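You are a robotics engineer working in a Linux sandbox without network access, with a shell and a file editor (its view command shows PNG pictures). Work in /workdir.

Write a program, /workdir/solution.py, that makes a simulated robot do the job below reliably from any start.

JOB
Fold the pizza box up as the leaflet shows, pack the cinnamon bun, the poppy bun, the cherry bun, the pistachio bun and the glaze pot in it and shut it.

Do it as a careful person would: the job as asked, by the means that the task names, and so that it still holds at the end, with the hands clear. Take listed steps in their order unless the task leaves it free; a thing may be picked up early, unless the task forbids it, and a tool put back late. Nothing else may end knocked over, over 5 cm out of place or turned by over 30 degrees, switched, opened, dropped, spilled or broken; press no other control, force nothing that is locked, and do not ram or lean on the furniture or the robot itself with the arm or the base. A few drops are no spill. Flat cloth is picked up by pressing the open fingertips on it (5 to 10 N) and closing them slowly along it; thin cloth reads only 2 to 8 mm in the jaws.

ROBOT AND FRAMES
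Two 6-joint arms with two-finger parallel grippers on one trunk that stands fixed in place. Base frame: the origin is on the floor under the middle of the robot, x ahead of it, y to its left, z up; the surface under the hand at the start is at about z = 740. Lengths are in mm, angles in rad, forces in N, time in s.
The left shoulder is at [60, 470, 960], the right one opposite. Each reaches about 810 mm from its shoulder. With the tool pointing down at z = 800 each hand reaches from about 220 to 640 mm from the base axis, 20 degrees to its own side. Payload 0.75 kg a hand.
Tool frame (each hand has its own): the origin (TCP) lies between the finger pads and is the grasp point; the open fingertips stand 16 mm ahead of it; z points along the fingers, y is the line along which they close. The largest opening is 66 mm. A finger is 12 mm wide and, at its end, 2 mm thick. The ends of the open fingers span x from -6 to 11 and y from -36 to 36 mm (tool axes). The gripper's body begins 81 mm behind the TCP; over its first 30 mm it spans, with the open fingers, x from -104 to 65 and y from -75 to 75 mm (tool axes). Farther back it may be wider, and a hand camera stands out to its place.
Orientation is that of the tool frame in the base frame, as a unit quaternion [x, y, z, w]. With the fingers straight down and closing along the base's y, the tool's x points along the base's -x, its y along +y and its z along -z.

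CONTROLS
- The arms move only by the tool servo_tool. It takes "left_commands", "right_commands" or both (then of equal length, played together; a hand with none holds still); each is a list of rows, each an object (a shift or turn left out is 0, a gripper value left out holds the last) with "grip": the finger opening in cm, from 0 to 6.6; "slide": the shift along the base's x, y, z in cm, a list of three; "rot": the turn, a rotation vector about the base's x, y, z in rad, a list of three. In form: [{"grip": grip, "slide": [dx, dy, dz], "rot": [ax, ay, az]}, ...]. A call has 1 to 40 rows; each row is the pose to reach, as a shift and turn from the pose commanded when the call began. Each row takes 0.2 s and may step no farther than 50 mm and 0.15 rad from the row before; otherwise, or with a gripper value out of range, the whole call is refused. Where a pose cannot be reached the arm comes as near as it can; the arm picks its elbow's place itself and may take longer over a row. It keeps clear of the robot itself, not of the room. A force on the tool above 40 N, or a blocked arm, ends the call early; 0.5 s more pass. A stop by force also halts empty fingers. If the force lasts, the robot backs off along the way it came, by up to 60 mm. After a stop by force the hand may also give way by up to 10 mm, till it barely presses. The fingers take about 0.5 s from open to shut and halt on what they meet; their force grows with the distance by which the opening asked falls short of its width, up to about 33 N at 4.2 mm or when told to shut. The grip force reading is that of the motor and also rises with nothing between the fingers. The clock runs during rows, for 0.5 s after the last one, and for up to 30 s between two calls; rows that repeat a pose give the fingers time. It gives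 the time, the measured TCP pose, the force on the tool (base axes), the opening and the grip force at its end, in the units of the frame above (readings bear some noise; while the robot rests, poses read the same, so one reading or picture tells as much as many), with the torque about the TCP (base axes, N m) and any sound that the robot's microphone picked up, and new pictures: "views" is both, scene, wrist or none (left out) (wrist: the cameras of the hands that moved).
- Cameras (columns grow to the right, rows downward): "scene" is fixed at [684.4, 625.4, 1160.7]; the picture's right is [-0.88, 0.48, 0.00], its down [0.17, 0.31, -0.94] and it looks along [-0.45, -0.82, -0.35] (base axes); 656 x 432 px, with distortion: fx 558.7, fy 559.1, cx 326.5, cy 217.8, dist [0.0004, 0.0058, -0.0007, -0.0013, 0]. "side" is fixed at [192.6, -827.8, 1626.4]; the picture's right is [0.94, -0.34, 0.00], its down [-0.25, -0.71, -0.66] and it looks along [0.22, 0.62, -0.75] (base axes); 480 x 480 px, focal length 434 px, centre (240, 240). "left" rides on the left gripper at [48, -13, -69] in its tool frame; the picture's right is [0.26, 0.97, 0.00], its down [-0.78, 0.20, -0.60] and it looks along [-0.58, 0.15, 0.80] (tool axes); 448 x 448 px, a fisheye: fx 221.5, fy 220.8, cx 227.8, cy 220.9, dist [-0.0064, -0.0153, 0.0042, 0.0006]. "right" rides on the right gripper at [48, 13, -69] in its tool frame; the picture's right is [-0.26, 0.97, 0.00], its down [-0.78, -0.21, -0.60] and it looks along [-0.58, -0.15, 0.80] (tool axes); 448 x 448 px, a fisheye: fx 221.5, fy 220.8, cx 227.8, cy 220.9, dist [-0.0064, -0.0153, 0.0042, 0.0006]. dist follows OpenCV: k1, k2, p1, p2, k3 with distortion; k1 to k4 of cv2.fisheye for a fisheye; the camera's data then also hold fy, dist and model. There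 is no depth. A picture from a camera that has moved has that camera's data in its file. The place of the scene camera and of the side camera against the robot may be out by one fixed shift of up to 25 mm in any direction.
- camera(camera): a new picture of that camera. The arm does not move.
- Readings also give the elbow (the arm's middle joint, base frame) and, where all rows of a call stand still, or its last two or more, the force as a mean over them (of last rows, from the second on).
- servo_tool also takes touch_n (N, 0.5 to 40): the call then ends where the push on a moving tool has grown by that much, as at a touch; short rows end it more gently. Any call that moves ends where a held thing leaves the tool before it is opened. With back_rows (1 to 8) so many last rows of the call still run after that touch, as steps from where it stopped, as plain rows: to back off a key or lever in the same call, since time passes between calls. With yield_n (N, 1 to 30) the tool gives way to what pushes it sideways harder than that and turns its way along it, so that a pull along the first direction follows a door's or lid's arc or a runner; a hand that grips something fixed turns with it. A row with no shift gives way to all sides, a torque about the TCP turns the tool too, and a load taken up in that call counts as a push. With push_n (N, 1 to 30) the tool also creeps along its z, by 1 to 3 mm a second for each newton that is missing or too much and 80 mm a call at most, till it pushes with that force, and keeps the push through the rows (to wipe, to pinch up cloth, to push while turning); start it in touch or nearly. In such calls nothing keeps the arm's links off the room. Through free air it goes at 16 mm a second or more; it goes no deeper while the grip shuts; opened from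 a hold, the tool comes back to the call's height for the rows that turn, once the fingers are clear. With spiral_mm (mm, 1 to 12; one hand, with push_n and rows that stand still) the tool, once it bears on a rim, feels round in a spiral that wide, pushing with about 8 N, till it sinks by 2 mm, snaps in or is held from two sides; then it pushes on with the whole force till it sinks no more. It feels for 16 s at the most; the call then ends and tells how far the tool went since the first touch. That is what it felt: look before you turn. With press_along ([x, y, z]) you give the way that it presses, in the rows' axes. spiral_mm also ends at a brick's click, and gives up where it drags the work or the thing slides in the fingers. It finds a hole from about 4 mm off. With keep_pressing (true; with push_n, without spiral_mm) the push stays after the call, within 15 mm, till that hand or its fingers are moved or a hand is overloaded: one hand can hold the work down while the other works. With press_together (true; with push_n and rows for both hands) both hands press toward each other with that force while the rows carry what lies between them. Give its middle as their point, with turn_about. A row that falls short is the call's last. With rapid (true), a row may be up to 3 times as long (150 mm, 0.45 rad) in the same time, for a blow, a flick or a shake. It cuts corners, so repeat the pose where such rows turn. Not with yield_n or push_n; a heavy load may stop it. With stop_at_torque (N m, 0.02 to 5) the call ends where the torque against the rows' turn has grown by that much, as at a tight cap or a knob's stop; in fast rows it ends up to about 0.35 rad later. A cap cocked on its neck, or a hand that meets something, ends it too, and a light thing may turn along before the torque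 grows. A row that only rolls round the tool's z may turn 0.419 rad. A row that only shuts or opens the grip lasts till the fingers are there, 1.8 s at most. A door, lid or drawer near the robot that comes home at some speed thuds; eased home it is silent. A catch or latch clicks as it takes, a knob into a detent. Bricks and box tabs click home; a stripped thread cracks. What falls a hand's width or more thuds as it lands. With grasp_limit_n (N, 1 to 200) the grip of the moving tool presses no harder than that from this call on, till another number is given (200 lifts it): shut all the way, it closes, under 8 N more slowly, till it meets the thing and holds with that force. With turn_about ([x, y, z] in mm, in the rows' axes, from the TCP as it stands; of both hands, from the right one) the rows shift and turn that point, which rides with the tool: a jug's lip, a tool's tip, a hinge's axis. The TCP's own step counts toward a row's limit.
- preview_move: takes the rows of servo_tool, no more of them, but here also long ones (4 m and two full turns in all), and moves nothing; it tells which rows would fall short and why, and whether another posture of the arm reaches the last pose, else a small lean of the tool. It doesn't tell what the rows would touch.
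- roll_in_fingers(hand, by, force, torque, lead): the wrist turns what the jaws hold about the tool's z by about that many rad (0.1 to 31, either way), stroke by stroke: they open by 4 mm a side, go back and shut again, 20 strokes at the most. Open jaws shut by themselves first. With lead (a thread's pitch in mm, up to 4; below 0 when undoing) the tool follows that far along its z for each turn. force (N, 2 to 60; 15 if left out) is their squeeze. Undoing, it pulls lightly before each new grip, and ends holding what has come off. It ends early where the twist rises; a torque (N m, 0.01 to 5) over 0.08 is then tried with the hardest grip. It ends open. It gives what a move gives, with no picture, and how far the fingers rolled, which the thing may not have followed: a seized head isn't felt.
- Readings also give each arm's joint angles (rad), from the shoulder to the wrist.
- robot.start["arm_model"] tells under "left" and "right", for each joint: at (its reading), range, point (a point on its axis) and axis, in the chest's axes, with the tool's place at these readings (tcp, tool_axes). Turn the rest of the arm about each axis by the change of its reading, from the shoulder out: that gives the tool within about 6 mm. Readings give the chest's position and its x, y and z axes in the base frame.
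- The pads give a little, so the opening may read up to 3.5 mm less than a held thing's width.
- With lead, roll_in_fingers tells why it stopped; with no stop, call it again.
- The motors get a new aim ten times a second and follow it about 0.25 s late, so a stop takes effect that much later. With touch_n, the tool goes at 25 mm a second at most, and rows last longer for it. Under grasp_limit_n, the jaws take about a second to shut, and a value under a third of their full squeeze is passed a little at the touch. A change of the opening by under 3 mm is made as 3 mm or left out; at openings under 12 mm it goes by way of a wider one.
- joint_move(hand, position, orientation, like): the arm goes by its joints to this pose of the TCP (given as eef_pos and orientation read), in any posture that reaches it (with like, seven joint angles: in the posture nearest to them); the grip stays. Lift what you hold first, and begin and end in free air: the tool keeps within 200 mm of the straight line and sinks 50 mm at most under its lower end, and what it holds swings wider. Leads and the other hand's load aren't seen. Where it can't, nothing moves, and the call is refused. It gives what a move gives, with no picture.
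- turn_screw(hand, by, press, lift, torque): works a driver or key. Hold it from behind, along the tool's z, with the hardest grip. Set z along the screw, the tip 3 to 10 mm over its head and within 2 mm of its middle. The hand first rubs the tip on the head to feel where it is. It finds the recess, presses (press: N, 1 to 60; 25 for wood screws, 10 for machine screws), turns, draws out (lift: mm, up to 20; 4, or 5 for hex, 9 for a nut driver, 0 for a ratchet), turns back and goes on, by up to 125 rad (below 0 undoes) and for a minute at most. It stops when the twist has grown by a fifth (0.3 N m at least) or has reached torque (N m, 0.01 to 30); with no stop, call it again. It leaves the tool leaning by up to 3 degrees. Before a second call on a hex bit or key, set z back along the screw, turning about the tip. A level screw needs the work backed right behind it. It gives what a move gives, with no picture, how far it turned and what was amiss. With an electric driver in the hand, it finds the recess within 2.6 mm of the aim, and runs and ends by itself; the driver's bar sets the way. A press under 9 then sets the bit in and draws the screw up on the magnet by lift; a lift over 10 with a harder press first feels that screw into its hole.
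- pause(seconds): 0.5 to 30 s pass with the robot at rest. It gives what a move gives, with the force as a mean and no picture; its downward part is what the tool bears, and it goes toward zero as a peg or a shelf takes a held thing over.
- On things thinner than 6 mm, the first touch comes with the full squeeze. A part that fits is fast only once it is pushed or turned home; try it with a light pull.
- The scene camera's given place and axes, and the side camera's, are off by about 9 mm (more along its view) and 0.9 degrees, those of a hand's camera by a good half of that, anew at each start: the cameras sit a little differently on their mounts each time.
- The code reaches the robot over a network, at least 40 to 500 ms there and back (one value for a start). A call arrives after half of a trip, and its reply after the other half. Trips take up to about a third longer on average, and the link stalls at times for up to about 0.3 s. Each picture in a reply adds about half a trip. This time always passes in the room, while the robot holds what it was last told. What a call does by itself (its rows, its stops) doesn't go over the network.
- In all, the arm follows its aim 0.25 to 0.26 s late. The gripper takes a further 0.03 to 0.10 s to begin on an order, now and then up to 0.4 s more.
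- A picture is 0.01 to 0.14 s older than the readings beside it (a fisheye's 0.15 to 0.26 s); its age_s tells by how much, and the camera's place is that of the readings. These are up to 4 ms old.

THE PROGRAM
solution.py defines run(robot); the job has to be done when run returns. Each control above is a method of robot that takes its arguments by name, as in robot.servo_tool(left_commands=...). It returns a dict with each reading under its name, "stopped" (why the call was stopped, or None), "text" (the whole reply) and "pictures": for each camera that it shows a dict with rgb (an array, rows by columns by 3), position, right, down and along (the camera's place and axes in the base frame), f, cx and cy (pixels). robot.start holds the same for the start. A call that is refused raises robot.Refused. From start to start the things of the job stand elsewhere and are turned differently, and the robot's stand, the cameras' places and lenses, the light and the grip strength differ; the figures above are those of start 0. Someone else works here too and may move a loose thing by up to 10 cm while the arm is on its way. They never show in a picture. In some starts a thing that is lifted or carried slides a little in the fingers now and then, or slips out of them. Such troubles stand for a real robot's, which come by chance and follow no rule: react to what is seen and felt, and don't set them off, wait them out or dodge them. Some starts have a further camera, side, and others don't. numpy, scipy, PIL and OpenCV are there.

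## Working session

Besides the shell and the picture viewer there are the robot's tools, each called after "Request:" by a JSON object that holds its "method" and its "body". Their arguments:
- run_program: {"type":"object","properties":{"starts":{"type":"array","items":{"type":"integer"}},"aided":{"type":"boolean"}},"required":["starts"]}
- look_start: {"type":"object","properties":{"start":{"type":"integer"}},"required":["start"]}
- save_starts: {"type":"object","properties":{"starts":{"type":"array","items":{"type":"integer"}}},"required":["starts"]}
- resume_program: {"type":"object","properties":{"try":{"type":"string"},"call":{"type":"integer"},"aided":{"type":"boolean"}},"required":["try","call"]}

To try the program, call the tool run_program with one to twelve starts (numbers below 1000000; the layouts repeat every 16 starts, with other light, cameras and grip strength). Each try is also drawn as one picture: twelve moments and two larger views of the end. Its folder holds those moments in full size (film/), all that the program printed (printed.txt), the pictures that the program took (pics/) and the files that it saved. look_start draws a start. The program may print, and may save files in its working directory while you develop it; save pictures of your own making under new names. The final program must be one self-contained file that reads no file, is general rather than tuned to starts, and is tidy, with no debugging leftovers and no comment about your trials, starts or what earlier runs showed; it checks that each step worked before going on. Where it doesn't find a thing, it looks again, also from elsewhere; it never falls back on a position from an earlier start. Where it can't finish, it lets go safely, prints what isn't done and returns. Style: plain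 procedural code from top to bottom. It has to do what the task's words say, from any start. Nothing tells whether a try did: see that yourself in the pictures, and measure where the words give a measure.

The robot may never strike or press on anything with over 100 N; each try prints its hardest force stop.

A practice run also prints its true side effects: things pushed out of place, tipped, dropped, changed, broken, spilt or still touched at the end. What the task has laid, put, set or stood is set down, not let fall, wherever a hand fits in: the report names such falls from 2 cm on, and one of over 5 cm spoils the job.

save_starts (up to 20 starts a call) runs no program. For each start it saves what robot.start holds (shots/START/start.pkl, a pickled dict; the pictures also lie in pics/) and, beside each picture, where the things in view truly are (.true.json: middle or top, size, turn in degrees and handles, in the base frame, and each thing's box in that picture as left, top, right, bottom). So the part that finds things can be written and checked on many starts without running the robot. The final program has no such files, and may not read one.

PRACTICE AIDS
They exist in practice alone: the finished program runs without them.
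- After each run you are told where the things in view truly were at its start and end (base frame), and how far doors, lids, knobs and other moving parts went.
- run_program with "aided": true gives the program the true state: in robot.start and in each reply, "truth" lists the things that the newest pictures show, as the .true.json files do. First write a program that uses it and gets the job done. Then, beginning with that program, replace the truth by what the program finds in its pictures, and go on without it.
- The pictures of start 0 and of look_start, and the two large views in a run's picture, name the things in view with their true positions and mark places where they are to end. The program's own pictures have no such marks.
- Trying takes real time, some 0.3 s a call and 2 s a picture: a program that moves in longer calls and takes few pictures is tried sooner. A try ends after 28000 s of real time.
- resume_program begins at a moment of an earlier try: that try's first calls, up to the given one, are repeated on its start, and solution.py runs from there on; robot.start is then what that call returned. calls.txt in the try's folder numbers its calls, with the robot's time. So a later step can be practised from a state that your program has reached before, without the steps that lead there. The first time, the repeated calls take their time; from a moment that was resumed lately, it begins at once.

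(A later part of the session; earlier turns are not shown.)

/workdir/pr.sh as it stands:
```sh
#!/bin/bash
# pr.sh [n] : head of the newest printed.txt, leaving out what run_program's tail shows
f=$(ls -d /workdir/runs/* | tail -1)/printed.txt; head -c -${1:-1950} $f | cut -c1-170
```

```bash
cd /workdir && ./pr.sh
```

```text
 t=0  box 431,-176,741 y185 
inner wall t=18  box 417,-257,741 y187 
closed 61.5 r e -1,0,-1 F 6,8,15 w 63.0 | t=33  box 417,-257,741 y187 
top 54.7 r e -1,-1,-5 F 2,5,8 w 41.5 | t=36  box 417,-261,742 y187 
inner wall t=42  box 417,-265,742 y187 
closed 61.5 r e 1,2,-1 F 7,9,16 w 61.2 | t=52  box 417,-265,741 y187 
top 54.6 r e -2,-0,-4 F 1,4,9 w 42.3 | t=56  box 417,-269,741 y188 
inner wall t=61  box 417,-273,742 y188 
closed 61.5 r e -3,0,-1 F 3,6,18 w 64.0 | t=76  box 417,-273,741 y188 
top 54.5 r e -2,3,-0 F -1,5,14 w 47.2 | t=84  box 419,-281,741 y188 iw=45 wt=11 
inner wall t=89  box 419,-284,742 y188 iw=21 
closed 61.5 r e -0,-0,-1 F 6,8,16 w 58.2 | t=96  box 419,-284,742 y188 iw=24 wt=3 
top 45.6 r e -2,2,2 F -3,1,17 w 36.1 | t=99  box 420,-294,742 y188 iw=78 wt=8 
inner wall t=104  box 420,-299,742 y188 iw=38 
risen 32 r e 1,3,5 F -0,2,15 w 1.8 | t=115  box 422,-298,742 y189 iw=82 wt=8 
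over r e 1,0,1 F 2,3,9 w 1.8 | t=118  box 421,-302,741 y188 iw=130 wt=11 
flat r e -3,5,2 F -7,4,18 w 8.5 | t=121  box 421,-303,741 y188 iw=155 
inner wall t=125  box 421,-308,742 y188 iw=83 wt=4 
flap t=141  box 413,-273,741 y179 
closed 56.3 r e 1,-0,0 F 4,-5,16 w 57.4 | t=154  box 413,-273,742 y179 lf=3 
top 48.6 r e 1,1,-3 F -6,-2,11 w 36.4 | t=158  box 414,-272,742 y179 
flap t=163  box 413,-269,742 y179 
closed 56.3 r e 3,-2,0 F 11,-7,11 w 53.2 | t=173  box 414,-268,742 y179 lf=4 
top 47.1 r e 1,1,-2 F -7,-5,11 w 36.0 | t=176  box 416,-261,742 y178 lf=5 
flap t=181  box 416,-258,741 y178 
closed 56.3 r e 2,-1,0 F 8,-4,12 w 57.4 | t=196  box 416,-258,742 y178 lf=8 
top 47.3 r e 2,1,-2 F -5,-4,10 w 35.7 | t=199  box 416,-256,742 y178 
flap t=204  box 416,-253,741 y178 
closed 56.2 r e 2,-0,-0 F 9,-4,13 w 56.2 | t=219  box 416,-253,741 y177 lf=11 
top 46.5 r e -1,1,-3 F -6,-3,11 w 34.0 | t=222  box 418,-242,742 y177 lf=13 
flap t=227  box 418,-239,741 y177 
closed 55.6 r e -0,-1,0 F 5,-4,15 w 52.9 | t=239  box 419,-239,742 y177 lf=19 
top 43.6 r e 2,-1,2 F -6,-5,19 w 37.0 | t=247  box 421,-228,742 y177 lf=67 
flap t=252  box 419,-226,742 y177 lf=36 
risen 27 r e 4,-1,5 F 0,-1,20 w 1.8 | t=263  box 424,-227,742 y177 lf=90 
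over r e 2,1,0 F -7,-3,9 w 1.8 | t=266  box 428,-225,742 y176 lf=137 
flap t=272  box 421,-227,741 y177 lf=71 
right wing t=272  box 421,-227,741 y177 
closed 56.5 r e -2,-0,0 F -11,-1,16 w 53.5 | t=289  box 422,-227,742 y177 rlw=4 
top 47.6 r e 2,1,-4 F -12,-2,10 w 37.0 | t=292  box 429,-226,742 y177 rlw=8 
right wing t=297  box 433,-227,742 y177 
closed 56.4 r e -1,-0,-0 F -10,1,16 w 53.5 | t=305  box 433,-227,742 y177 rlw=11 
top 45.8 r e 2,0,-3 F -12,-0,11 w 33.6 | t=308  box 439,-226,742 y178 
right wing t=313  box 440,-225,742 y178 
closed 56.0 r e -1,-1,0 F -8,0,16 w 52.8 | t=321  box 440,-225,742 y178 rlw=15 
top 44.4 r e 1,-0,1 F -14,1,19 w 40.9 | t=325  box 450,-225,742 y179 rlw=59 
right wing t=329  box 451,-224,742 y179 rlw=27 
closed 52.4 r e -0,1,0 F -6,-1,13 w 46.8 | t=343  box 451,-224,742 y179 rlw=32 lf=70 
top 36.2 r e 2,0,0 F -8,-0,16 w 27.1 | t=346  box 458,-223,742 y180 rlw=93 
right wing t=351  box 459,-224,742 y179 rlw=47 
risen 27 r e 3,-1,4 F -5,1,17 w 1.8 | t=364  box 463,-225,742 y179 rlw=90 
over r e 3,-0,1 F -10,-0,10 w 1.8 | t=367  box 463,-225,742 y179 rlw=139 
flat r e -2,-1,1 F -20,0,24 w 7.0 | t=370  box 465,-225,742 y179 rlw=161 
right wing t=374  box 468,-225,742 y179 rlw=87 
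left wing t=374  box 468,-225,742 y179 
closed 56.5 r e 2,1,0 F 13,-1,14 w 55.4 | t=386  box 468,-225,742 y179 llw=3 
top 48.5 r e -1,0,-3 F 4,1,10 w 35.9 | t=390  box 467,-225,742 y179 
left wing t=395  box 466,-224,742 y178 
closed 56.5 r e 3,-1,0 F 15,-0,14 w 52.9 | t=407  box 466,-224,742 y178 
top 47.3 r e -1,1,-3 F 6,-2,9 w 35.2 | t=410  box 464,-222,742 y178 
left wing t=415  box 463,-223,742 y177 
closed 56.5 r e 4,1,0 F 14,0,14 w 52.8 | t=425  box 463,-223,742 y177 llw=3 
top 47.3 r e -1,2,-2 F 6,-1,10 w 35.9 | t=428  box 461,-222,742 y177 
left wing t=433  box 460,-223,742 y176 
closed 56.5 r e 4,-0,1 F 16,-0,13 w 53.9 | t=444  box 461,-223,742 y177 llw=4 
top 47.8 r e 0,1,-2 F 7,-0,11 w 37.2 | t=447  box 457,-222,742 y176 
left wing t=452  box 456,-222,742 y176 
closed 56.5 r e 2,-0,0 F 12,-0,14 w 53.9 | t=462  box 457,-222,7
```

```bash
cd /workdir && ls && wc -l core.py fold.py dbg.py cam.py fit0.py
```

```text
cal1.py
cal1_lib.py
cal2.py
cam.py
core.py
dbg.py
fit0.py
fold.py
kin.py
lib0.py
mk.sh
mont.py
pics
pm.py
pr.sh
runs
shots
solution.py
start0
tmp
  271 core.py
  215 fold.py
   61 dbg.py
   33 cam.py
   75 fit0.py
  655 total
```

```bash
cd /workdir && cat core.py
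```

```text
import numpy as np
import cv2
from scipy.ndimage import map_coordinates, gaussian_filter1d
from scipy.optimize import least_squares
from scipy.spatial.transform import Rotation

TABLE = 740.0
UP = np.array([0.0, 0.0, 1.0])
TIP = 16.0
JOINT_LO = np.array([-3.054, -1.815, 0.035, -3.054, -1.832, -3.054])
JOINT_HI = np.array([3.054, 1.221, 3.106, 3.054, 2.199, 3.054])
JOINT_STIFFNESS = np.array([150.0, 260.0, 430.0, 62.0, 100.0, 14.0])
GEAR_LOSS = np.array([0.0, 0.35, 0.35, 0.0, 0.0, 0.0])
ARM = {}
NOW = {}


class Stuck(Exception):
    """The job can't be carried on."""


def unit(v):
    v = np.asarray(v, float)
    return v / np.linalg.norm(v)


def rot_x(a):
    return np.array([[1, 0, 0], [0, np.cos(a), -np.sin(a)], [0, np.sin(a), np.cos(a)]])


def rot_y(a):
    return np.array([[np.cos(a), 0, np.sin(a)], [0, 1, 0], [-np.sin(a), 0, np.cos(a)]])


def rot_z(a):
    return np.array([[np.cos(a), -np.sin(a), 0], [np.sin(a), np.cos(a), 0], [0, 0, 1]])


def turn(rotvec):
    return Rotation.from_rotvec(rotvec).as_matrix()


def turn_between(R0, R1):
    return Rotation.from_matrix(R1 @ R0.T).as_rotvec()


def tool_axes(along, closing):
    z = unit(along)
    y = unit(np.asarray(closing, float) - z * (z @ closing))
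    return np.column_stack([np.cross(y, z), y, z])


def forward(hand, q, jacobian=False):
    """Fingertip pose of an ideal arm at the joint angles q."""
    s = -1 if hand == "left" else 1
    shoulder = np.array([60.0, -470.0 * s, 960.0])
    R1 = rot_z(s * q[0])
    R2 = R1 @ rot_y(q[1])
    elbow = shoulder + R2 @ [59.7, 0, 300]
    R3 = R2 @ rot_y(q[2])
    wrist = elbow + 300 * R3[:, 2]
    R4 = R3 @ rot_z(s * q[3])
    R = R4 @ rot_y(q[4]) @ rot_z(s * q[5])
    tip = wrist + (199.7 + TIP) * R[:, 2]
    if not jacobian:
        return tip, R
    axes = np.array([s * UP, R1[:, 1], R1[:, 1], s * R3[:, 2], R4[:, 1], s * R[:, 2]])
    return np.cross(axes, tip - np.array([shoulder, shoulder, elbow, wrist, wrist, wrist])).T


def inverse(hand, tip, R):
    """Joint angles of an ideal arm for a fingertip pose, or None beyond its reach."""
    s = -1 if hand == "left" else 1
    w = tip - (199.7 + TIP) * R[:, 2] - [60.0, -470.0 * s, 960.0]
    upper, fore, kink = np.hypot(59.7, 300), 300.0, np.arctan2(59.7, 300)
    c = (w @ w - upper ** 2 - fore ** 2) / (2 * upper * fore)
    if abs(c) > 1:
        return None
    bend, heading = np.arccos(c), np.arctan2(w[1], w[0])
    q2 = np.arctan2(np.hypot(w[0], w[1]), w[2]) - np.arctan2(fore * np.sin(bend), upper + fore * c) - kink
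    M = (rot_z(heading) @ rot_y(q2 + bend + kink)).T @ R
    return np.array([s * heading, q2, bend + kink, s * np.arctan2(M[1, 2], M[0, 2]),
                     np.arccos(np.clip(M[2, 2], -1, 1)), s * np.arctan2(M[2, 1], -M[2, 0])])


def true_pose(hand, q=None, cal=None):
    """Calibrated fingertip pose. cal: joint offsets (6), shift of the arm (3), camera shift (3) and turn (3)."""
    cal = ARM[hand]["cal"] if cal is None else cal
    tip, R = forward(hand, (ARM[hand]["q"] if q is None else q) + cal[:6])
    return tip + cal[6:9], R


def joints_for(hand, tip, R):
    cal = ARM[hand]["cal"]
    q = inverse(hand, np.asarray(tip, float) - cal[6:9], R)
    return None if q is None else q - cal[:6]


def reachable(hand, tip, R, margin=0.05):
    q = joints_for(hand, tip, R)
    return q is not None and q[4] > 0.2 and bool(((q > JOINT_LO + margin) & (q < JOINT_HI - margin)).all())


def joint_lag(q, side):
    """Reading minus command that friction leaves; side is +1 for a joint that was rising, -1 for a falling one."""
    radius = 306 * np.sin(q[1] + 0.196) + 300 * np.sin(q[1] + q[2])
    rising = np.array([-3.0, 2.5, -2.0, -4.0, -4.5, -5.0])
    falling = np.array([2.5, np.clip(10 + 0.07 * radius, 25, 43), 13.0, 3.5, 6.0, 4.0])
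    return (rising * (1 + side) + falling * (1 - side)) / 2000


def take(reply):
    NOW["reply"] = reply
    for hand, arm in ARM.items():
        arm["q"] = np.array(reply[hand + "_joint angles"], float)[[0, 1, 3, 4, 5, 6]]
        arm["width"] = reply[hand + "_grip_width"]
    return reply


def send(commands, **options):
    """Plays equally long lists of (joint command, opening) for one or both hands."""
    poses = {}
    for hand, steps in commands.items():
        poses[hand] = [forward(hand, q) + (grip,) for q, grip in steps]
        poses[hand] = [(tip - TIP * R[:, 2], R, grip) for tip, R, grip in poses[hand]]
    rows = {hand: [] for hand in poses}
    count = len(next(iter(poses.values())))
    for i in range(count):
        before = {hand: poses[hand][i - 1] if i else ARM[hand]["sent"] for hand in poses}
        parts = 1 + int(max(max(np.linalg.norm(poses[hand][i][0] - before[hand][0]) / 48,
                                np.linalg.norm(turn_between(before[hand][1], poses[hand][i][1])) / 0.145) for hand in poses))
        for hand in poses:
            (p0, R0), (p1, R1, grip) = before[hand][:2], poses[hand][i]
            rows[hand] += [(p0 + (p1 - p0) * u, turn(turn_between(R0, R1) * u) @ R0, grip) for u in np.arange(1, parts + 1) / parts]
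    count = len(next(iter(rows.values())))
    for first in range(0, count, 40):
        call = dict(options)
        if first + 40 < count:
            call.pop("views", None)
        for hand in rows:
            p0, R0 = ARM[hand]["sent"]
            call[hand + "_commands"] = [{"slide": ((p - p0) / 10).tolist(), "rot": turn_between(R0, R).tolist(), "grip": grip / 10}
                                        for p, R, grip in rows[hand][first:first + 40]]
            ARM[hand]["sent"] = rows[hand][first:first + 40][-1][:2]
        reply = take(NOW["robot"].servo_tool(**call))
        if reply["stopped"] or "out of reach" in reply["text"]:
            debug("SHORT", [l[:150] for l in reply["text"].split("\n") if "out of reach" in l or "stopped" in l])
            for hand in rows:
                if reply["stopped"] or hand + " hand out of reach" in reply["text"]:
                    arm = ARM[hand]
                    arm["sent"] = np.array(reply[hand + "_eef_pos"], float), Rotation.from_quat(reply[hand + "_orientation"]).as_matrix()
                    arm["aim"], arm["trim"] = true_pose(hand), np.zeros(6)
            return False
    return True


def step(tip, R, grip=None, force=None):
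    return np.asarray(tip, float), R, grip, force


def follow(paths, **options):
    """Moves the hands along lists of steps, one a row, making up for joint friction and adding the forces asked.
    The fingers answer sooner than the arm, so they get their orders a row later."""
    count = max(len(path) + (path[-1][2] not in (None, path[-2][2] if len(path) > 1 else ARM[hand]["grip"])) for hand, path in paths.items())
    commands = {}
    for hand, path in paths.items():
        arm = ARM[hand]
        before = joints_for(hand, *arm["aim"])
        before = arm["q"] if before is None else before
        commands[hand] = []
        for tip, R, grip, force in path + path[-1:] * (count - len(path)):
            q = joints_for(hand, tip, R)
            if q is None:
                raise Stuck("a place is out of the %s hand's reach" % hand)
            arm["side"] = np.clip(arm["side"] + (q - before) / 0.0015, -1, 1)
            arm["trim"] = arm["trim"] * np.exp(-np.abs(q - before) / 0.03)
            command = q - joint_lag(q, arm["side"]) + arm["trim"]
            if force is not None:
                command = command + forward(hand, q, True).T @ force / 1000 / JOINT_STIFFNESS * (1 - GEAR_LOSS * arm["side"])
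            commands[hand].append((command, arm["grip"]))
            arm["grip"] = arm["grip"] if grip is None else float(np.clip(grip, 0, 66))
            before = q
        arm["aim"] = path[-1][:2]
    return send(commands, **options)


def line(start, end, speed=120, grip=None, force=None):
    """Steps from one pose to another at about that many mm a second."""
    (p0, R0), (p1, R1) = start[:2], end[:2]
    p1, spin = np.asarray(p1, float), turn_between(R0, R1)
    count = int(np.ceil(max(np.linalg.norm(p1 - p0) / (0.2 * speed), np.linalg.norm(spin) / min(0.125, speed / 600), 0.5)))
    return [step(p0 + (p1 - p0) * u, turn(spin * u) @ R0, grip, force) for u in np.arange(1, count + 1) / count]


def move(hand, tip, R=None, speed=120, grip=None, force=None, hold=0, **options):
    aim = ARM[hand]["aim"]
    path = line(aim, (tip, aim[1] if R is None else R), speed, grip, force)
    return follow({hand: path + path[-1:] * hold}, **options)


def settle(hand, tolerance=1.2, tries=3):
    """In free air, trims the joint commands till the fingertips are at their aim."""
    arm = ARM[hand]
    for _ in range(tries):
        if np.linalg.norm(true_pose(hand)[0] - arm["aim"][0]) < tolerance:
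            break
        miss = joints_for(hand, *arm["aim"]) - arm["q"]
        off = np.abs(miss) > 0.0012
        onward = off & (miss * arm["side"] > 0)
        arm["trim"] = np.where(onward, arm["trim"] + np.clip(miss, -0.02, 0.02), np.where(off, 0, arm["trim"]))
        arm["side"] = np.where(off, np.sign(miss), arm["side"])
        follow({hand: [step(*arm["aim"])] * 2})
    return np.linalg.norm(true_pose(hand)[0] - arm["aim"][0])


def jump(hand, tip, R):
    """Goes by the joints to a pose in free air; the commanded pose is known exactly afterwards."""
    arm = ARM[hand]
    q = joints_for(hand, tip, R)
    arm["side"], arm["trim"] = np.sign(q - arm["q"]), np.zeros(6)
    command = q - joint_lag(q, arm["side"])
    p, Rc = forward(hand, command)
    p = p - TIP * Rc[:, 2]
    take(NOW["robot"].joint_move(hand=hand, position=p.tolist(), orientation=Rotation.from_matrix(Rc).as_quat().tolist(),
                                 like=np.insert(command, 2, 0).tolist()))
    arm["sent"], arm["aim"] = (p, Rc), (np.asarray(tip, float), R)


def begin(robot):
    NOW["robot"] = robot
    for hand in ("left", "right"):
        ARM[hand] = {"cal": np.zeros(15), "side": np.zeros(6), "trim": np.zeros(6), "grip": 66.0}
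    take(robot.start)
    for hand, arm in ARM.items():
        arm["aim"] = true_pose(hand)
        arm["sent"] = (arm["aim"][0] - TIP * arm["aim"][1][:, 2], arm["aim"][1])


HAND_POINTS = np.array([[x, y, z] for x in (-20, 20) for y in (-77, 77) for z in (-89, -118)]
                       + [[64, y, z] for y in (-30, 30) for z in (-84, -110)]
                       + [[-106, y, z] for y in (-25, 25) for z in (-110, -153)]
                       + [[x, y, -215] for x in (-45, 45) for y in (-45, 45)], float)


def leeway(hand, path):
    """How well a path can be followed: the least distance from a joint's end in rad, below zero if it can't."""
    least, before = 1.0, None
    for tip, R in (s[:2] for s in path):
        q = joints_for(hand, tip, R)
        if q is None or (before is not None and np.abs(q - before).max() > 2.0):
            return -1.0
        points = tip + HAND_POINTS @ R.T
        bench = np.maximum(points[:, 0] - 180, points[:, 2] - 845).min()
        least = min(least, (q - JOINT_LO).min() - 0.06, (JOINT_HI - q).min() - 0.06, q[4] - 0.25, bench / 100)
        before = q
    return least


def travel(hand, tip, R, grip=None, height=TABLE + 130):
    """Up, across at a safe height and down to a pose in free air."""
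    here, there = ARM[hand]["aim"], np.asarray(tip, float)
    over = np.r_[there[:2], max(height, there[2])]
    up = np.r_[here[0][:2], max(height, here[0][2])]
    if up[2] > here[0][2] + 1:
        move(hand, up, speed=150)
    across = line((up, here[1]), (over, R), 220, grip)
    if np.linalg.norm(turn_between(here[1], R)) < 1.0 and leeway(hand, across) > -0.04:
        follow({hand: across + line((over, R), (there, R), 150, grip)})
    else:
        jump(hand, over, R)
        move(hand, there, R, 150, grip)
```

```bash
cd /workdir && cat fold.py dbg.py mk.sh pr.sh
```

```text
BOX = {"at": np.zeros(3), "yaw": 0.0}
ANGLE = {}
CARD = 3.0
OPEN = 66.0
LEVEL = -0.038
# Flaps that are raised off the table: the middle of the crease, the way the flap points, its width, and the places
# along the crease where a hand may take it.
FLAPS = {"right side": ((91.5, 0), (1, 0), 53.0, (0, -40, 40)), "left side": ((-91.5, 0), (-1, 0), 53.0, (0, -40, 40)),
         "right wing": ((87, 258), (1, 0), 44.5, (0, -25, 25)), "left wing": ((-87, 258), (-1, 0), 44.5, (0, -25, 25)),
         "flap": ((0, 333.4), (0, 1), 44.3, (0, -35, 35)), "inner wall": ((0, -153), (0, -1), 53.0, (0,))}


def on_box(x, y, z=0.0):
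    return BOX["at"] + rot_z(BOX["yaw"]) @ [x, y, z]


def box_way(x, y, z=0.0):
    return rot_z(BOX["yaw"]) @ [x, y, z]


def kept_angle(folded):
    """What a crease keeps of the angle to which it was folded."""
    return max(0.0, 0.59 * (folded - np.radians(13)))


def finger_at(point, R, offset, grip=None, force=None):
    """The step that puts the jaws' lowest corner, offset mm along their closing line, at a point."""
    return step(point - R @ [3.5 - 5 * np.tanh(12 * R[2, 0]), offset, 0], R, grip, force)


def flap_step(hold, tilt, u, z, offset, grip=None, press=0.0):
    """The hand tilts inward over a flap's crease. The point of the jaws that lies offset mm inward of their middle
    is u mm outside the crease and z mm over the table."""
    name, flip, lean, along = hold
    (x, y), (dx, dy) = FLAPS[name][:2]
    out = box_way(dx, dy)
    R = tool_axes(np.sin(tilt) * out - np.cos(tilt) * UP, flip * out) @ rot_y(lean)
    return finger_at(on_box(x + along * dy, y + along * dx, z) + u * out, R, -flip * offset, grip, -press * UP)


BITE_POSES = [(LEVEL, -10, 70, 33), (LEVEL, -8, 3, 33), (0.3, -8, 3, 30), (0.58, -8, 3, 30), (0.84, -8, 3, 28)]
PINCH_POSES = [(0, 25, 65, 0), (0, 25, 10, 0), (0, 0, 28, 0), (0.3, -8, 27, 0), (0.6, -16, 24, 0), (0.87, -21, 19, 0), (0.87, -35, 3, 4)]


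def flap_hold(name, poses):
    """The best way for the right hand to go through these poses at a flap, and its leeway."""
    rated = []
    for lean in (0, -0.17, 0.17, -0.35, 0.35):
        for along in FLAPS[name][3]:
            for flip in (1, -1):
                hold = (name, flip, lean, along)
                room = leeway("right", [flap_step(hold, *pose) for pose in poses])
                rated.append((min(room, 0.12) - 0.15 * abs(lean) - abs(along) / 2000, room, hold))
    return max(rated)[:0:-1]


def come_down(pose, grip, clear=20):
    """Brings the right hand to just over a pose, trims it there and lowers it."""
    travel("right", pose[0] + clear * UP, pose[1], grip, TABLE + 110)
    settle("right")
    return move("right", pose[0], speed=50)


def tilt_at(name):
    along = true_pose("right")[1][:, 2]
    return np.arctan2(along @ box_way(*FLAPS[name][1]), -along[2])


def bite(name):
    """One finger stands on the card inside the crease, the other grips the flap's edge and lifts it as the hand tilts;
    then it lets the flap spring back."""
    arm, size, angle = ARM["right"], FLAPS[name][2], max(ANGLE[name], 0)
    hold = flap_hold(name, BITE_POSES)[0]
    reach = size * np.cos(angle) + 2 * np.sin(angle)
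    inset = min(13.0, OPEN - 3.5 - reach)
    width, top = reach + inset - 1, np.radians(54 if name == "inner wall" else 48)
    wide = width + 4.5

    def standing(tilt, w, grip, press=20):
        return flap_step(hold, tilt, -inset, CARD, w / 2, grip, press)
    come_down(standing(LEVEL, wide, wide), wide, 15 + size * np.sin(angle))
    if follow({"right": [standing(LEVEL, wide, wide)] * 2 + [standing(LEVEL, width, width - 4)] * 3
               + [standing(t, width, width - 7) for t in (-0.03, -0.02, -0.01, 0)]}, grasp_limit_n=15):
        er("right", "closed %.1f" % width); tr()
        inside = np.clip(arm["width"] + 1.5 - reach, 1, inset)
        tilts = np.linspace(0, top, int(top / 0.08) + 1)[1:]
        rise = np.minimum(np.sin(angle) + (3 + inside * np.sin(tilts)) / size, 0.8)
        widths = size * np.sqrt(1 - rise ** 2) + inside * np.cos(tilts)
        widths += np.linspace(arm["width"] - widths[0], -3 * top, len(tilts))
        follow({"right": [standing(t, w, w - 4 - 8 * t, 20 - 8 * t) for t, w in zip(tilts, widths)]})
        er("right", "top %.1f" % widths[-1]); tr()
    tilt = tilt_at(name)
    follow({"right": [standing(tilt, w, w, 6) for w in np.linspace(arm["width"], OPEN, 5)] + [standing(tilt, OPEN, OPEN, 6)]
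            + [standing(t, OPEN, OPEN, 6) for t in np.linspace(tilt, 0, 8)]})
    move("right", arm["aim"][0] + 70 * UP, grip=OPEN)


def pinch_over(name, flatten):
    """Stands a half raised flap upright between the fingers and bends it inward. To flatten it, the inner finger then
    steps down on the card and the outer one presses the flap further."""
    arm, size, angle = ARM["right"], FLAPS[name][2], ANGLE[name]
    hold = flap_hold(name, PINCH_POSES)[0]
    top, overlap = np.radians(50 if flatten else 47), 0.34 * size
    high = 0.9 * size + 2 - overlap
    low = np.clip(size * np.sin(angle) + 2 - overlap, CARD + 1, high)
    inner, outer = (low - 3) / np.tan(angle) - 2, size * np.cos(angle) + 2
    middle = (inner + outer) / 2
    come_down(flap_step(hold, 0, middle, low, 0), abs(outer - inner) + 16, overlap + 15)
    follow({"right": [flap_step(hold, 0, middle, low, 0, 0)] * 3
            + [flap_step(hold, 0, middle * (1 - u), low + (high - low) * u, 0, 0) for u in np.linspace(0, 1, 9)[1:]]
            + [flap_step(hold, 0, 0, high, 0, 0)] * 2 + [flap_step(hold, 0, 0, high - 2, 0, 0, 6)] * 2}, grasp_limit_n=200)
    er("right", "risen %.0f" % high); tr()
    radius = true_pose("right")[0][2] - TABLE - 1.5

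    def pinched(t, press):
        return flap_step(hold, t, -radius * np.sin(t), 1.5 + radius * np.cos(t), 0, 0, press)

    def anchored(t, w, grip, press):
        return flap_step(hold, t, 1.3 - radius / np.sin(top), CARD, w / 2, grip, press)
    if not 0.8 < arm["width"] < 4:
        move("right", arm["aim"][0], grip=OPEN, hold=3)
    elif follow({"right": [pinched(t, 6) for t in np.linspace(0, top, 10)] + [pinched(top, 6)]}) and flatten:
        er("right", "over"); tr()
        gap = (radius * np.cos(top) - 1.5) / np.sin(top)
        follow({"right": [anchored(top, gap + 3, gap, 10)] * 3 + [anchored(top, w, w - 3, 15) for w in np.linspace(gap, 7, 6)] + [anchored(top, 7, 4, 15)] * 2})
        er("right", "flat"); tr()
        follow({"right": [anchored(top - 0.5 * w / OPEN, w, w, 7) for w in np.arange(12, OPEN + 1, 6)]})
    else:
        er("right", "over"); tr()
        rest = kept_angle(top + np.pi / 2) - np.pi / 2
        follow({"right": [pinched(t, 2) for t in np.arange(tilt_at(name), rest, -0.12)] + [pinched(rest, 0)]})
        move("right", arm["aim"][0], grip=30, hold=3)
    move("right", arm["aim"][0] - 60 * arm["aim"][1][:, 2])


def raise_flap(name, least, flatten=False):
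    """Works at a flap, by the means that suits its angle, till it keeps at least that angle."""
    for _ in range(12):
        look_at(name)
        if ANGLE[name] > least:
            return
        if ANGLE[name] < np.radians(29):
            bite(name)
        else:
            pinch_over(name, flatten)
    raise Stuck("the %s does not stay up" % name)


def ear_step(corner, flip, swing, width, z=CARD, press=0.0):
    """One finger stands on the floor inside a corner; the other is swung round it, from outside the side wall inward."""
    sx, sy = corner
    way = box_way(sx * np.cos(swing), sy * np.sin(swing))
    R = tool_axes(np.sin(0.06) * way - np.cos(0.06) * UP, flip * way)
    return finger_at(on_box(68 * sx, 66 * sy, z), R, -flip * width / 2, width, -press * UP)


EAR_SWEEP = [(np.radians(a), np.interp(a, (27, 50, 70, 90, 115, 135), (66, 64, 54, 41, 22, 5))) for a in range(27, 136, 6)]


def ear_hold(corner):
    return max((leeway("right", [ear_step(corner, flip, *EAR_SWEEP[0], 75)] + [ear_step(corner, flip, *s) for s in EAR_SWEEP[::3]]), flip)
               for flip in (1, -1))[::-1]


def fold_ear(corner):
    arm = ARM["right"]
    flip, room = ear_hold(corner)
    travel("right", *ear_step(corner, flip, *EAR_SWEEP[0], 75)[:2], OPEN, TABLE + 90)
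    settle("right")
    follow({"right": line(arm["aim"], ear_step(corner, flip, *EAR_SWEEP[0]), 70) + [ear_step(corner, flip, *EAR_SWEEP[0], press=14)] * 2})
    follow({"right": [ear_step(corner, flip, *s, press=16) for s in EAR_SWEEP]}, grasp_limit_n=200)
    er("right", "ear %.2f" % room); tr()
    back = [(np.radians(a), w) for a, w in ((128, 16), (121, 26), (114, 36), (107, 46), (100, 54), (93, 62))]
    follow({"right": [ear_step(corner, flip, *s, press=10) for s in back]})
    move("right", arm["aim"][0] + 75 * UP)


def drag_box(at):
    """Presses the fingertips on the box's floor and draws it over the table to a new place."""
    old = BOX["at"].copy()
    count = int(np.linalg.norm(at - old) / 12) + 1

    def plan(closing, lean, spot):
        R = tool_axes(-UP, box_way(*closing)) @ rot_y(lean)
        path = [finger_at(old + (at - old) * u + box_way(0, spot, CARD), R, 0, 20, -18 * UP) for u in np.arange(count + 1) / count]
        return min(leeway("right", path[::3] + path[-1:]), 0.12) - 0.15 * abs(lean) - spot / 2000, path
    path = max((plan(closing, lean, spot) for closing in ((1, 0), (-1, 0), (0, 1), (0, -1))
                for lean in (0, -0.3, 0.3) for spot in (0, 50)), key=lambda rated: rated[0])[1]
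    come_down(path[0], 20)
    follow({"right": path[:1] * 2 + path + path[-1:]})
    move("right", path[-1][0] + 70 * UP)


def slide_box(name, at, yaw):
    """Takes a standing flap between the fingers and slides the box over the table to a new place."""
    old, old_yaw, tilt = BOX["at"].copy(), BOX["yaw"], ANGLE[name] - np.pi / 2
    swing = (yaw - old_yaw + np.pi) % (2 * np.pi) - np.pi
    count = int(max(np.linalg.norm(at - old) / 14, abs(swing) / 0.04)) + 1

    def plan(hold):
        path = []
        for u in np.arange(count + 1) / count:
            BOX["at"], BOX["yaw"] = old + (at - old) * u, old_yaw + swing * u
            path.append(flap_step(hold, tilt, -28 * np.sin(tilt), 28 * np.cos(tilt), 0, 0))
        return min(leeway("right", path[::3] + path[-1:]), 0.12) - 0.15 * abs(hold[2]), path
    path = max((plan((name, flip, lean, along)) for lean in (0, -0.3, 0.3) for along in FLAPS[name][3] for flip in (1, -1)),
               key=lambda rated: rated[0])[1]
    tip, R = path[0][:2]
    travel("right", tip - 45 * R[:, 2], R, 40, TABLE + 110)
    move("right", tip, speed=70)
    follow({"right": [path[0]] * 4 + path + path[-1:]}, grasp_limit_n=200)
    move("right", path[-1][0], grip=30, hold=2)
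    move("right", path[-1][0] - 50 * path[-1][1][:, 2])
import pickle
np.set_printoptions(precision=1,suppress=True,linewidth=200)
TR={};PR={}
def debug(*a): print(*a)
def tr(tag=''):
    o=NOW['reply']; s=''
    for t in o.get('truth',[]):
        old=PR.get(t['name'],0); PR[t['name']]=t.get('now',0); TR[t['name']]=t
        if 'now' in t and abs(t['now'])>2.5 and round(t['now'])!=round(old): s+=' %s=%.0f'%(''.join(w[0] for w in t['name'][10:].split()),t['now'])
        if t['name']=='pizza box': s+=' box %d,%d,%d y%d'%(*t['centre'],t['yaw']%360)
    snd=[l for l in o['text'].split('\n') if not l.startswith(('left_','right_','chest','time_s','right joints','left joints','stop','taken'))]
    print('%s t=%.0f'%(tag,o['time_s']),s,snd or '')
def er(h,tag=''):
    p,R=true_pose(h); f=lambda v:','.join('%.0f'%x for x in v); print(tag,h[0],'e',f(p-ARM[h]['aim'][0]),'F',f(NOW['reply'][h+'_force']),'w',ARM[h]['width'],end=' |')
CALS= {(0, 'right'): [-0.00945, -0.00272, 0.00386, 0.03703, -0.01185, 0.01735, -0.86276, -2.7309, 0.32524, -4.55429, -3.57339, 9.79986, -0.00062, -0.02345, 0.01875], (0, 'left'): [0.00781, 0.00112, -0.01235, -0.00622, 0.01618, -0.02214, 2.59882, 2.46937, -1.66987, -1.69764, 0.11549, -2.49272, -0.00095, -0.00944, 0.02256], (3, 'right'): [-0.00918, -0.002, -0.00045, 0.03591, 0.03202, -0.02601, 5.79795, -2.69412, -0.28994, 8.14306, -4.39379, -6.23499, 0.00788, -0.00051, 0.00697], (3, 'left'): [0.01646, 0.00814, -0.00743, -0.05152, -0.002, -0.0161, 0.04589, -1.62392, -2.0177, -0.72513, 1.94099, 6.39648, -0.00877, 0.00243, 0.01141], (15, 'right'): [-0.00923, -0.00053, 0.00612, 0.02368, -0.04798, 0.00257, -7.71209, -0.28298, 1.62472, -2.38419, 8.28306, 2.00787, -0.00103, 0.02841, -0.02945], (15, 'left'): [-0.0085, -0.00835, 0.01093, 0.03287, 0.00428, -0.0254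, 3.75221, -0.00657, -4.05883, 0.62442, -0.16573, -4.62412, -0.00273, -0.00822, 0.02556]}


def locate_box():
    tr_quiet()
    b=TR['pizza box']; c=complex(*b['centre'][:2]); r=np.exp(1j*np.radians(b['yaw']))*9000
    now={t['name']:t for t in NOW['reply']['truth']}
    for k,v in {'right side':91.5,'left side':-91.5,'front wall':-96.5j,'back wall':96.5j,'lid':149.7j}.items():
        if 'pizza box '+k in now: r+=(complex(*now['pizza box '+k]['pivot'][:2])-c)*np.conj(v)
    BOX['at']=np.array([c.real,c.imag,TABLE]); BOX['yaw']=np.angle(r)%(2*np.pi)
    for k,t in TR.items():
        if 'now' in t: ANGLE[alias(k)]=np.radians(t['now'])
    if 'pizza box wall top' in TR and 'pizza box inner wall' in TR: ANGLE['inner wall']=np.radians(TR['pizza box inner wall']['now']+TR['pizza box wall top']['now'])
def tr_quiet():
    for t in NOW['reply'].get('truth',[]): TR[t['name']]=t
def usecal(s):
    for h in ARM: ARM[h]['cal']=np.array(CALS[s,h]); ARM[h]['aim']=true_pose(h)
def look(tag='',cam='scene'):
    NOW['reply']={**NOW['reply'],**NOW['robot'].camera(camera=cam)}; tr(tag)
def jtorque(h):
    o=NOW['reply']; q=ARM[h]['q']; s=-1 if h=='left' else 1
    tip,R=forward(h,q); J=forward(h,q,True)
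    A=np.array([turn_between(R,forward(h,q+1e-5*np.eye(6)[i])[1])/1e-5 for i in range(6)]).T
    F=np.array(o[h+'_force']); T=np.array(o[h+'_ft_torque'])+np.cross(-TIP*R[:,2]/1000,F)
    cp,cR=ARM[h]['sent']; qc=inverse(h,cp+TIP*cR[:,2],cR)
    return J.T@F/1000+A.T@T, q-qc

def alias(n):
    n=n[10:]
    return 'flap' if 'flap' in n else n.replace('lid wing','wing')
def seen(name): return name in [alias(t['name']) for t in NOW['reply']['truth']]
def snap(cam): NOW['reply']={**NOW['reply'],**NOW['robot'].camera(camera=cam)}; tr_quiet()
def look_at(name):
    tr_quiet()
    for cam in ('right','scene','side'):
        if not seen(name): snap(cam)
    if not seen(name) and name in FLAPS:
        travel('right',*flap_step(flap_hold(name,BITE_POSES)[0],0,0,120,0)[:2]); snap('right')
    tr(name); locate_box()
def slow(paths,n=2,**k):
    c=max(len(p) for p in paths.values())
    for i in range(0,c,n):
        ok=follow({h:p[i:i+n] or p[-1:] for h,p in paths.items()},**k)
        for h in paths: er(h,str(i))
        tr()
def resync():
    for h in ARM: jump(h,*true_pose(h))
#!/bin/bash
cd /workdir; cat core.py fold.py dbg.py $1 > solution.py; python3 -m pyflakes solution.py 2>/dev/null | head; python3 -c "import ast;ast.parse(open('solution.py').read())"
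#!/bin/bash
# pr.sh [n] : head of the newest printed.txt, leaving out what run_program's tail shows
f=$(ls -d /workdir/runs/* | tail -1)/printed.txt; head -c -${1:-1950} $f | cut -c1-170
```

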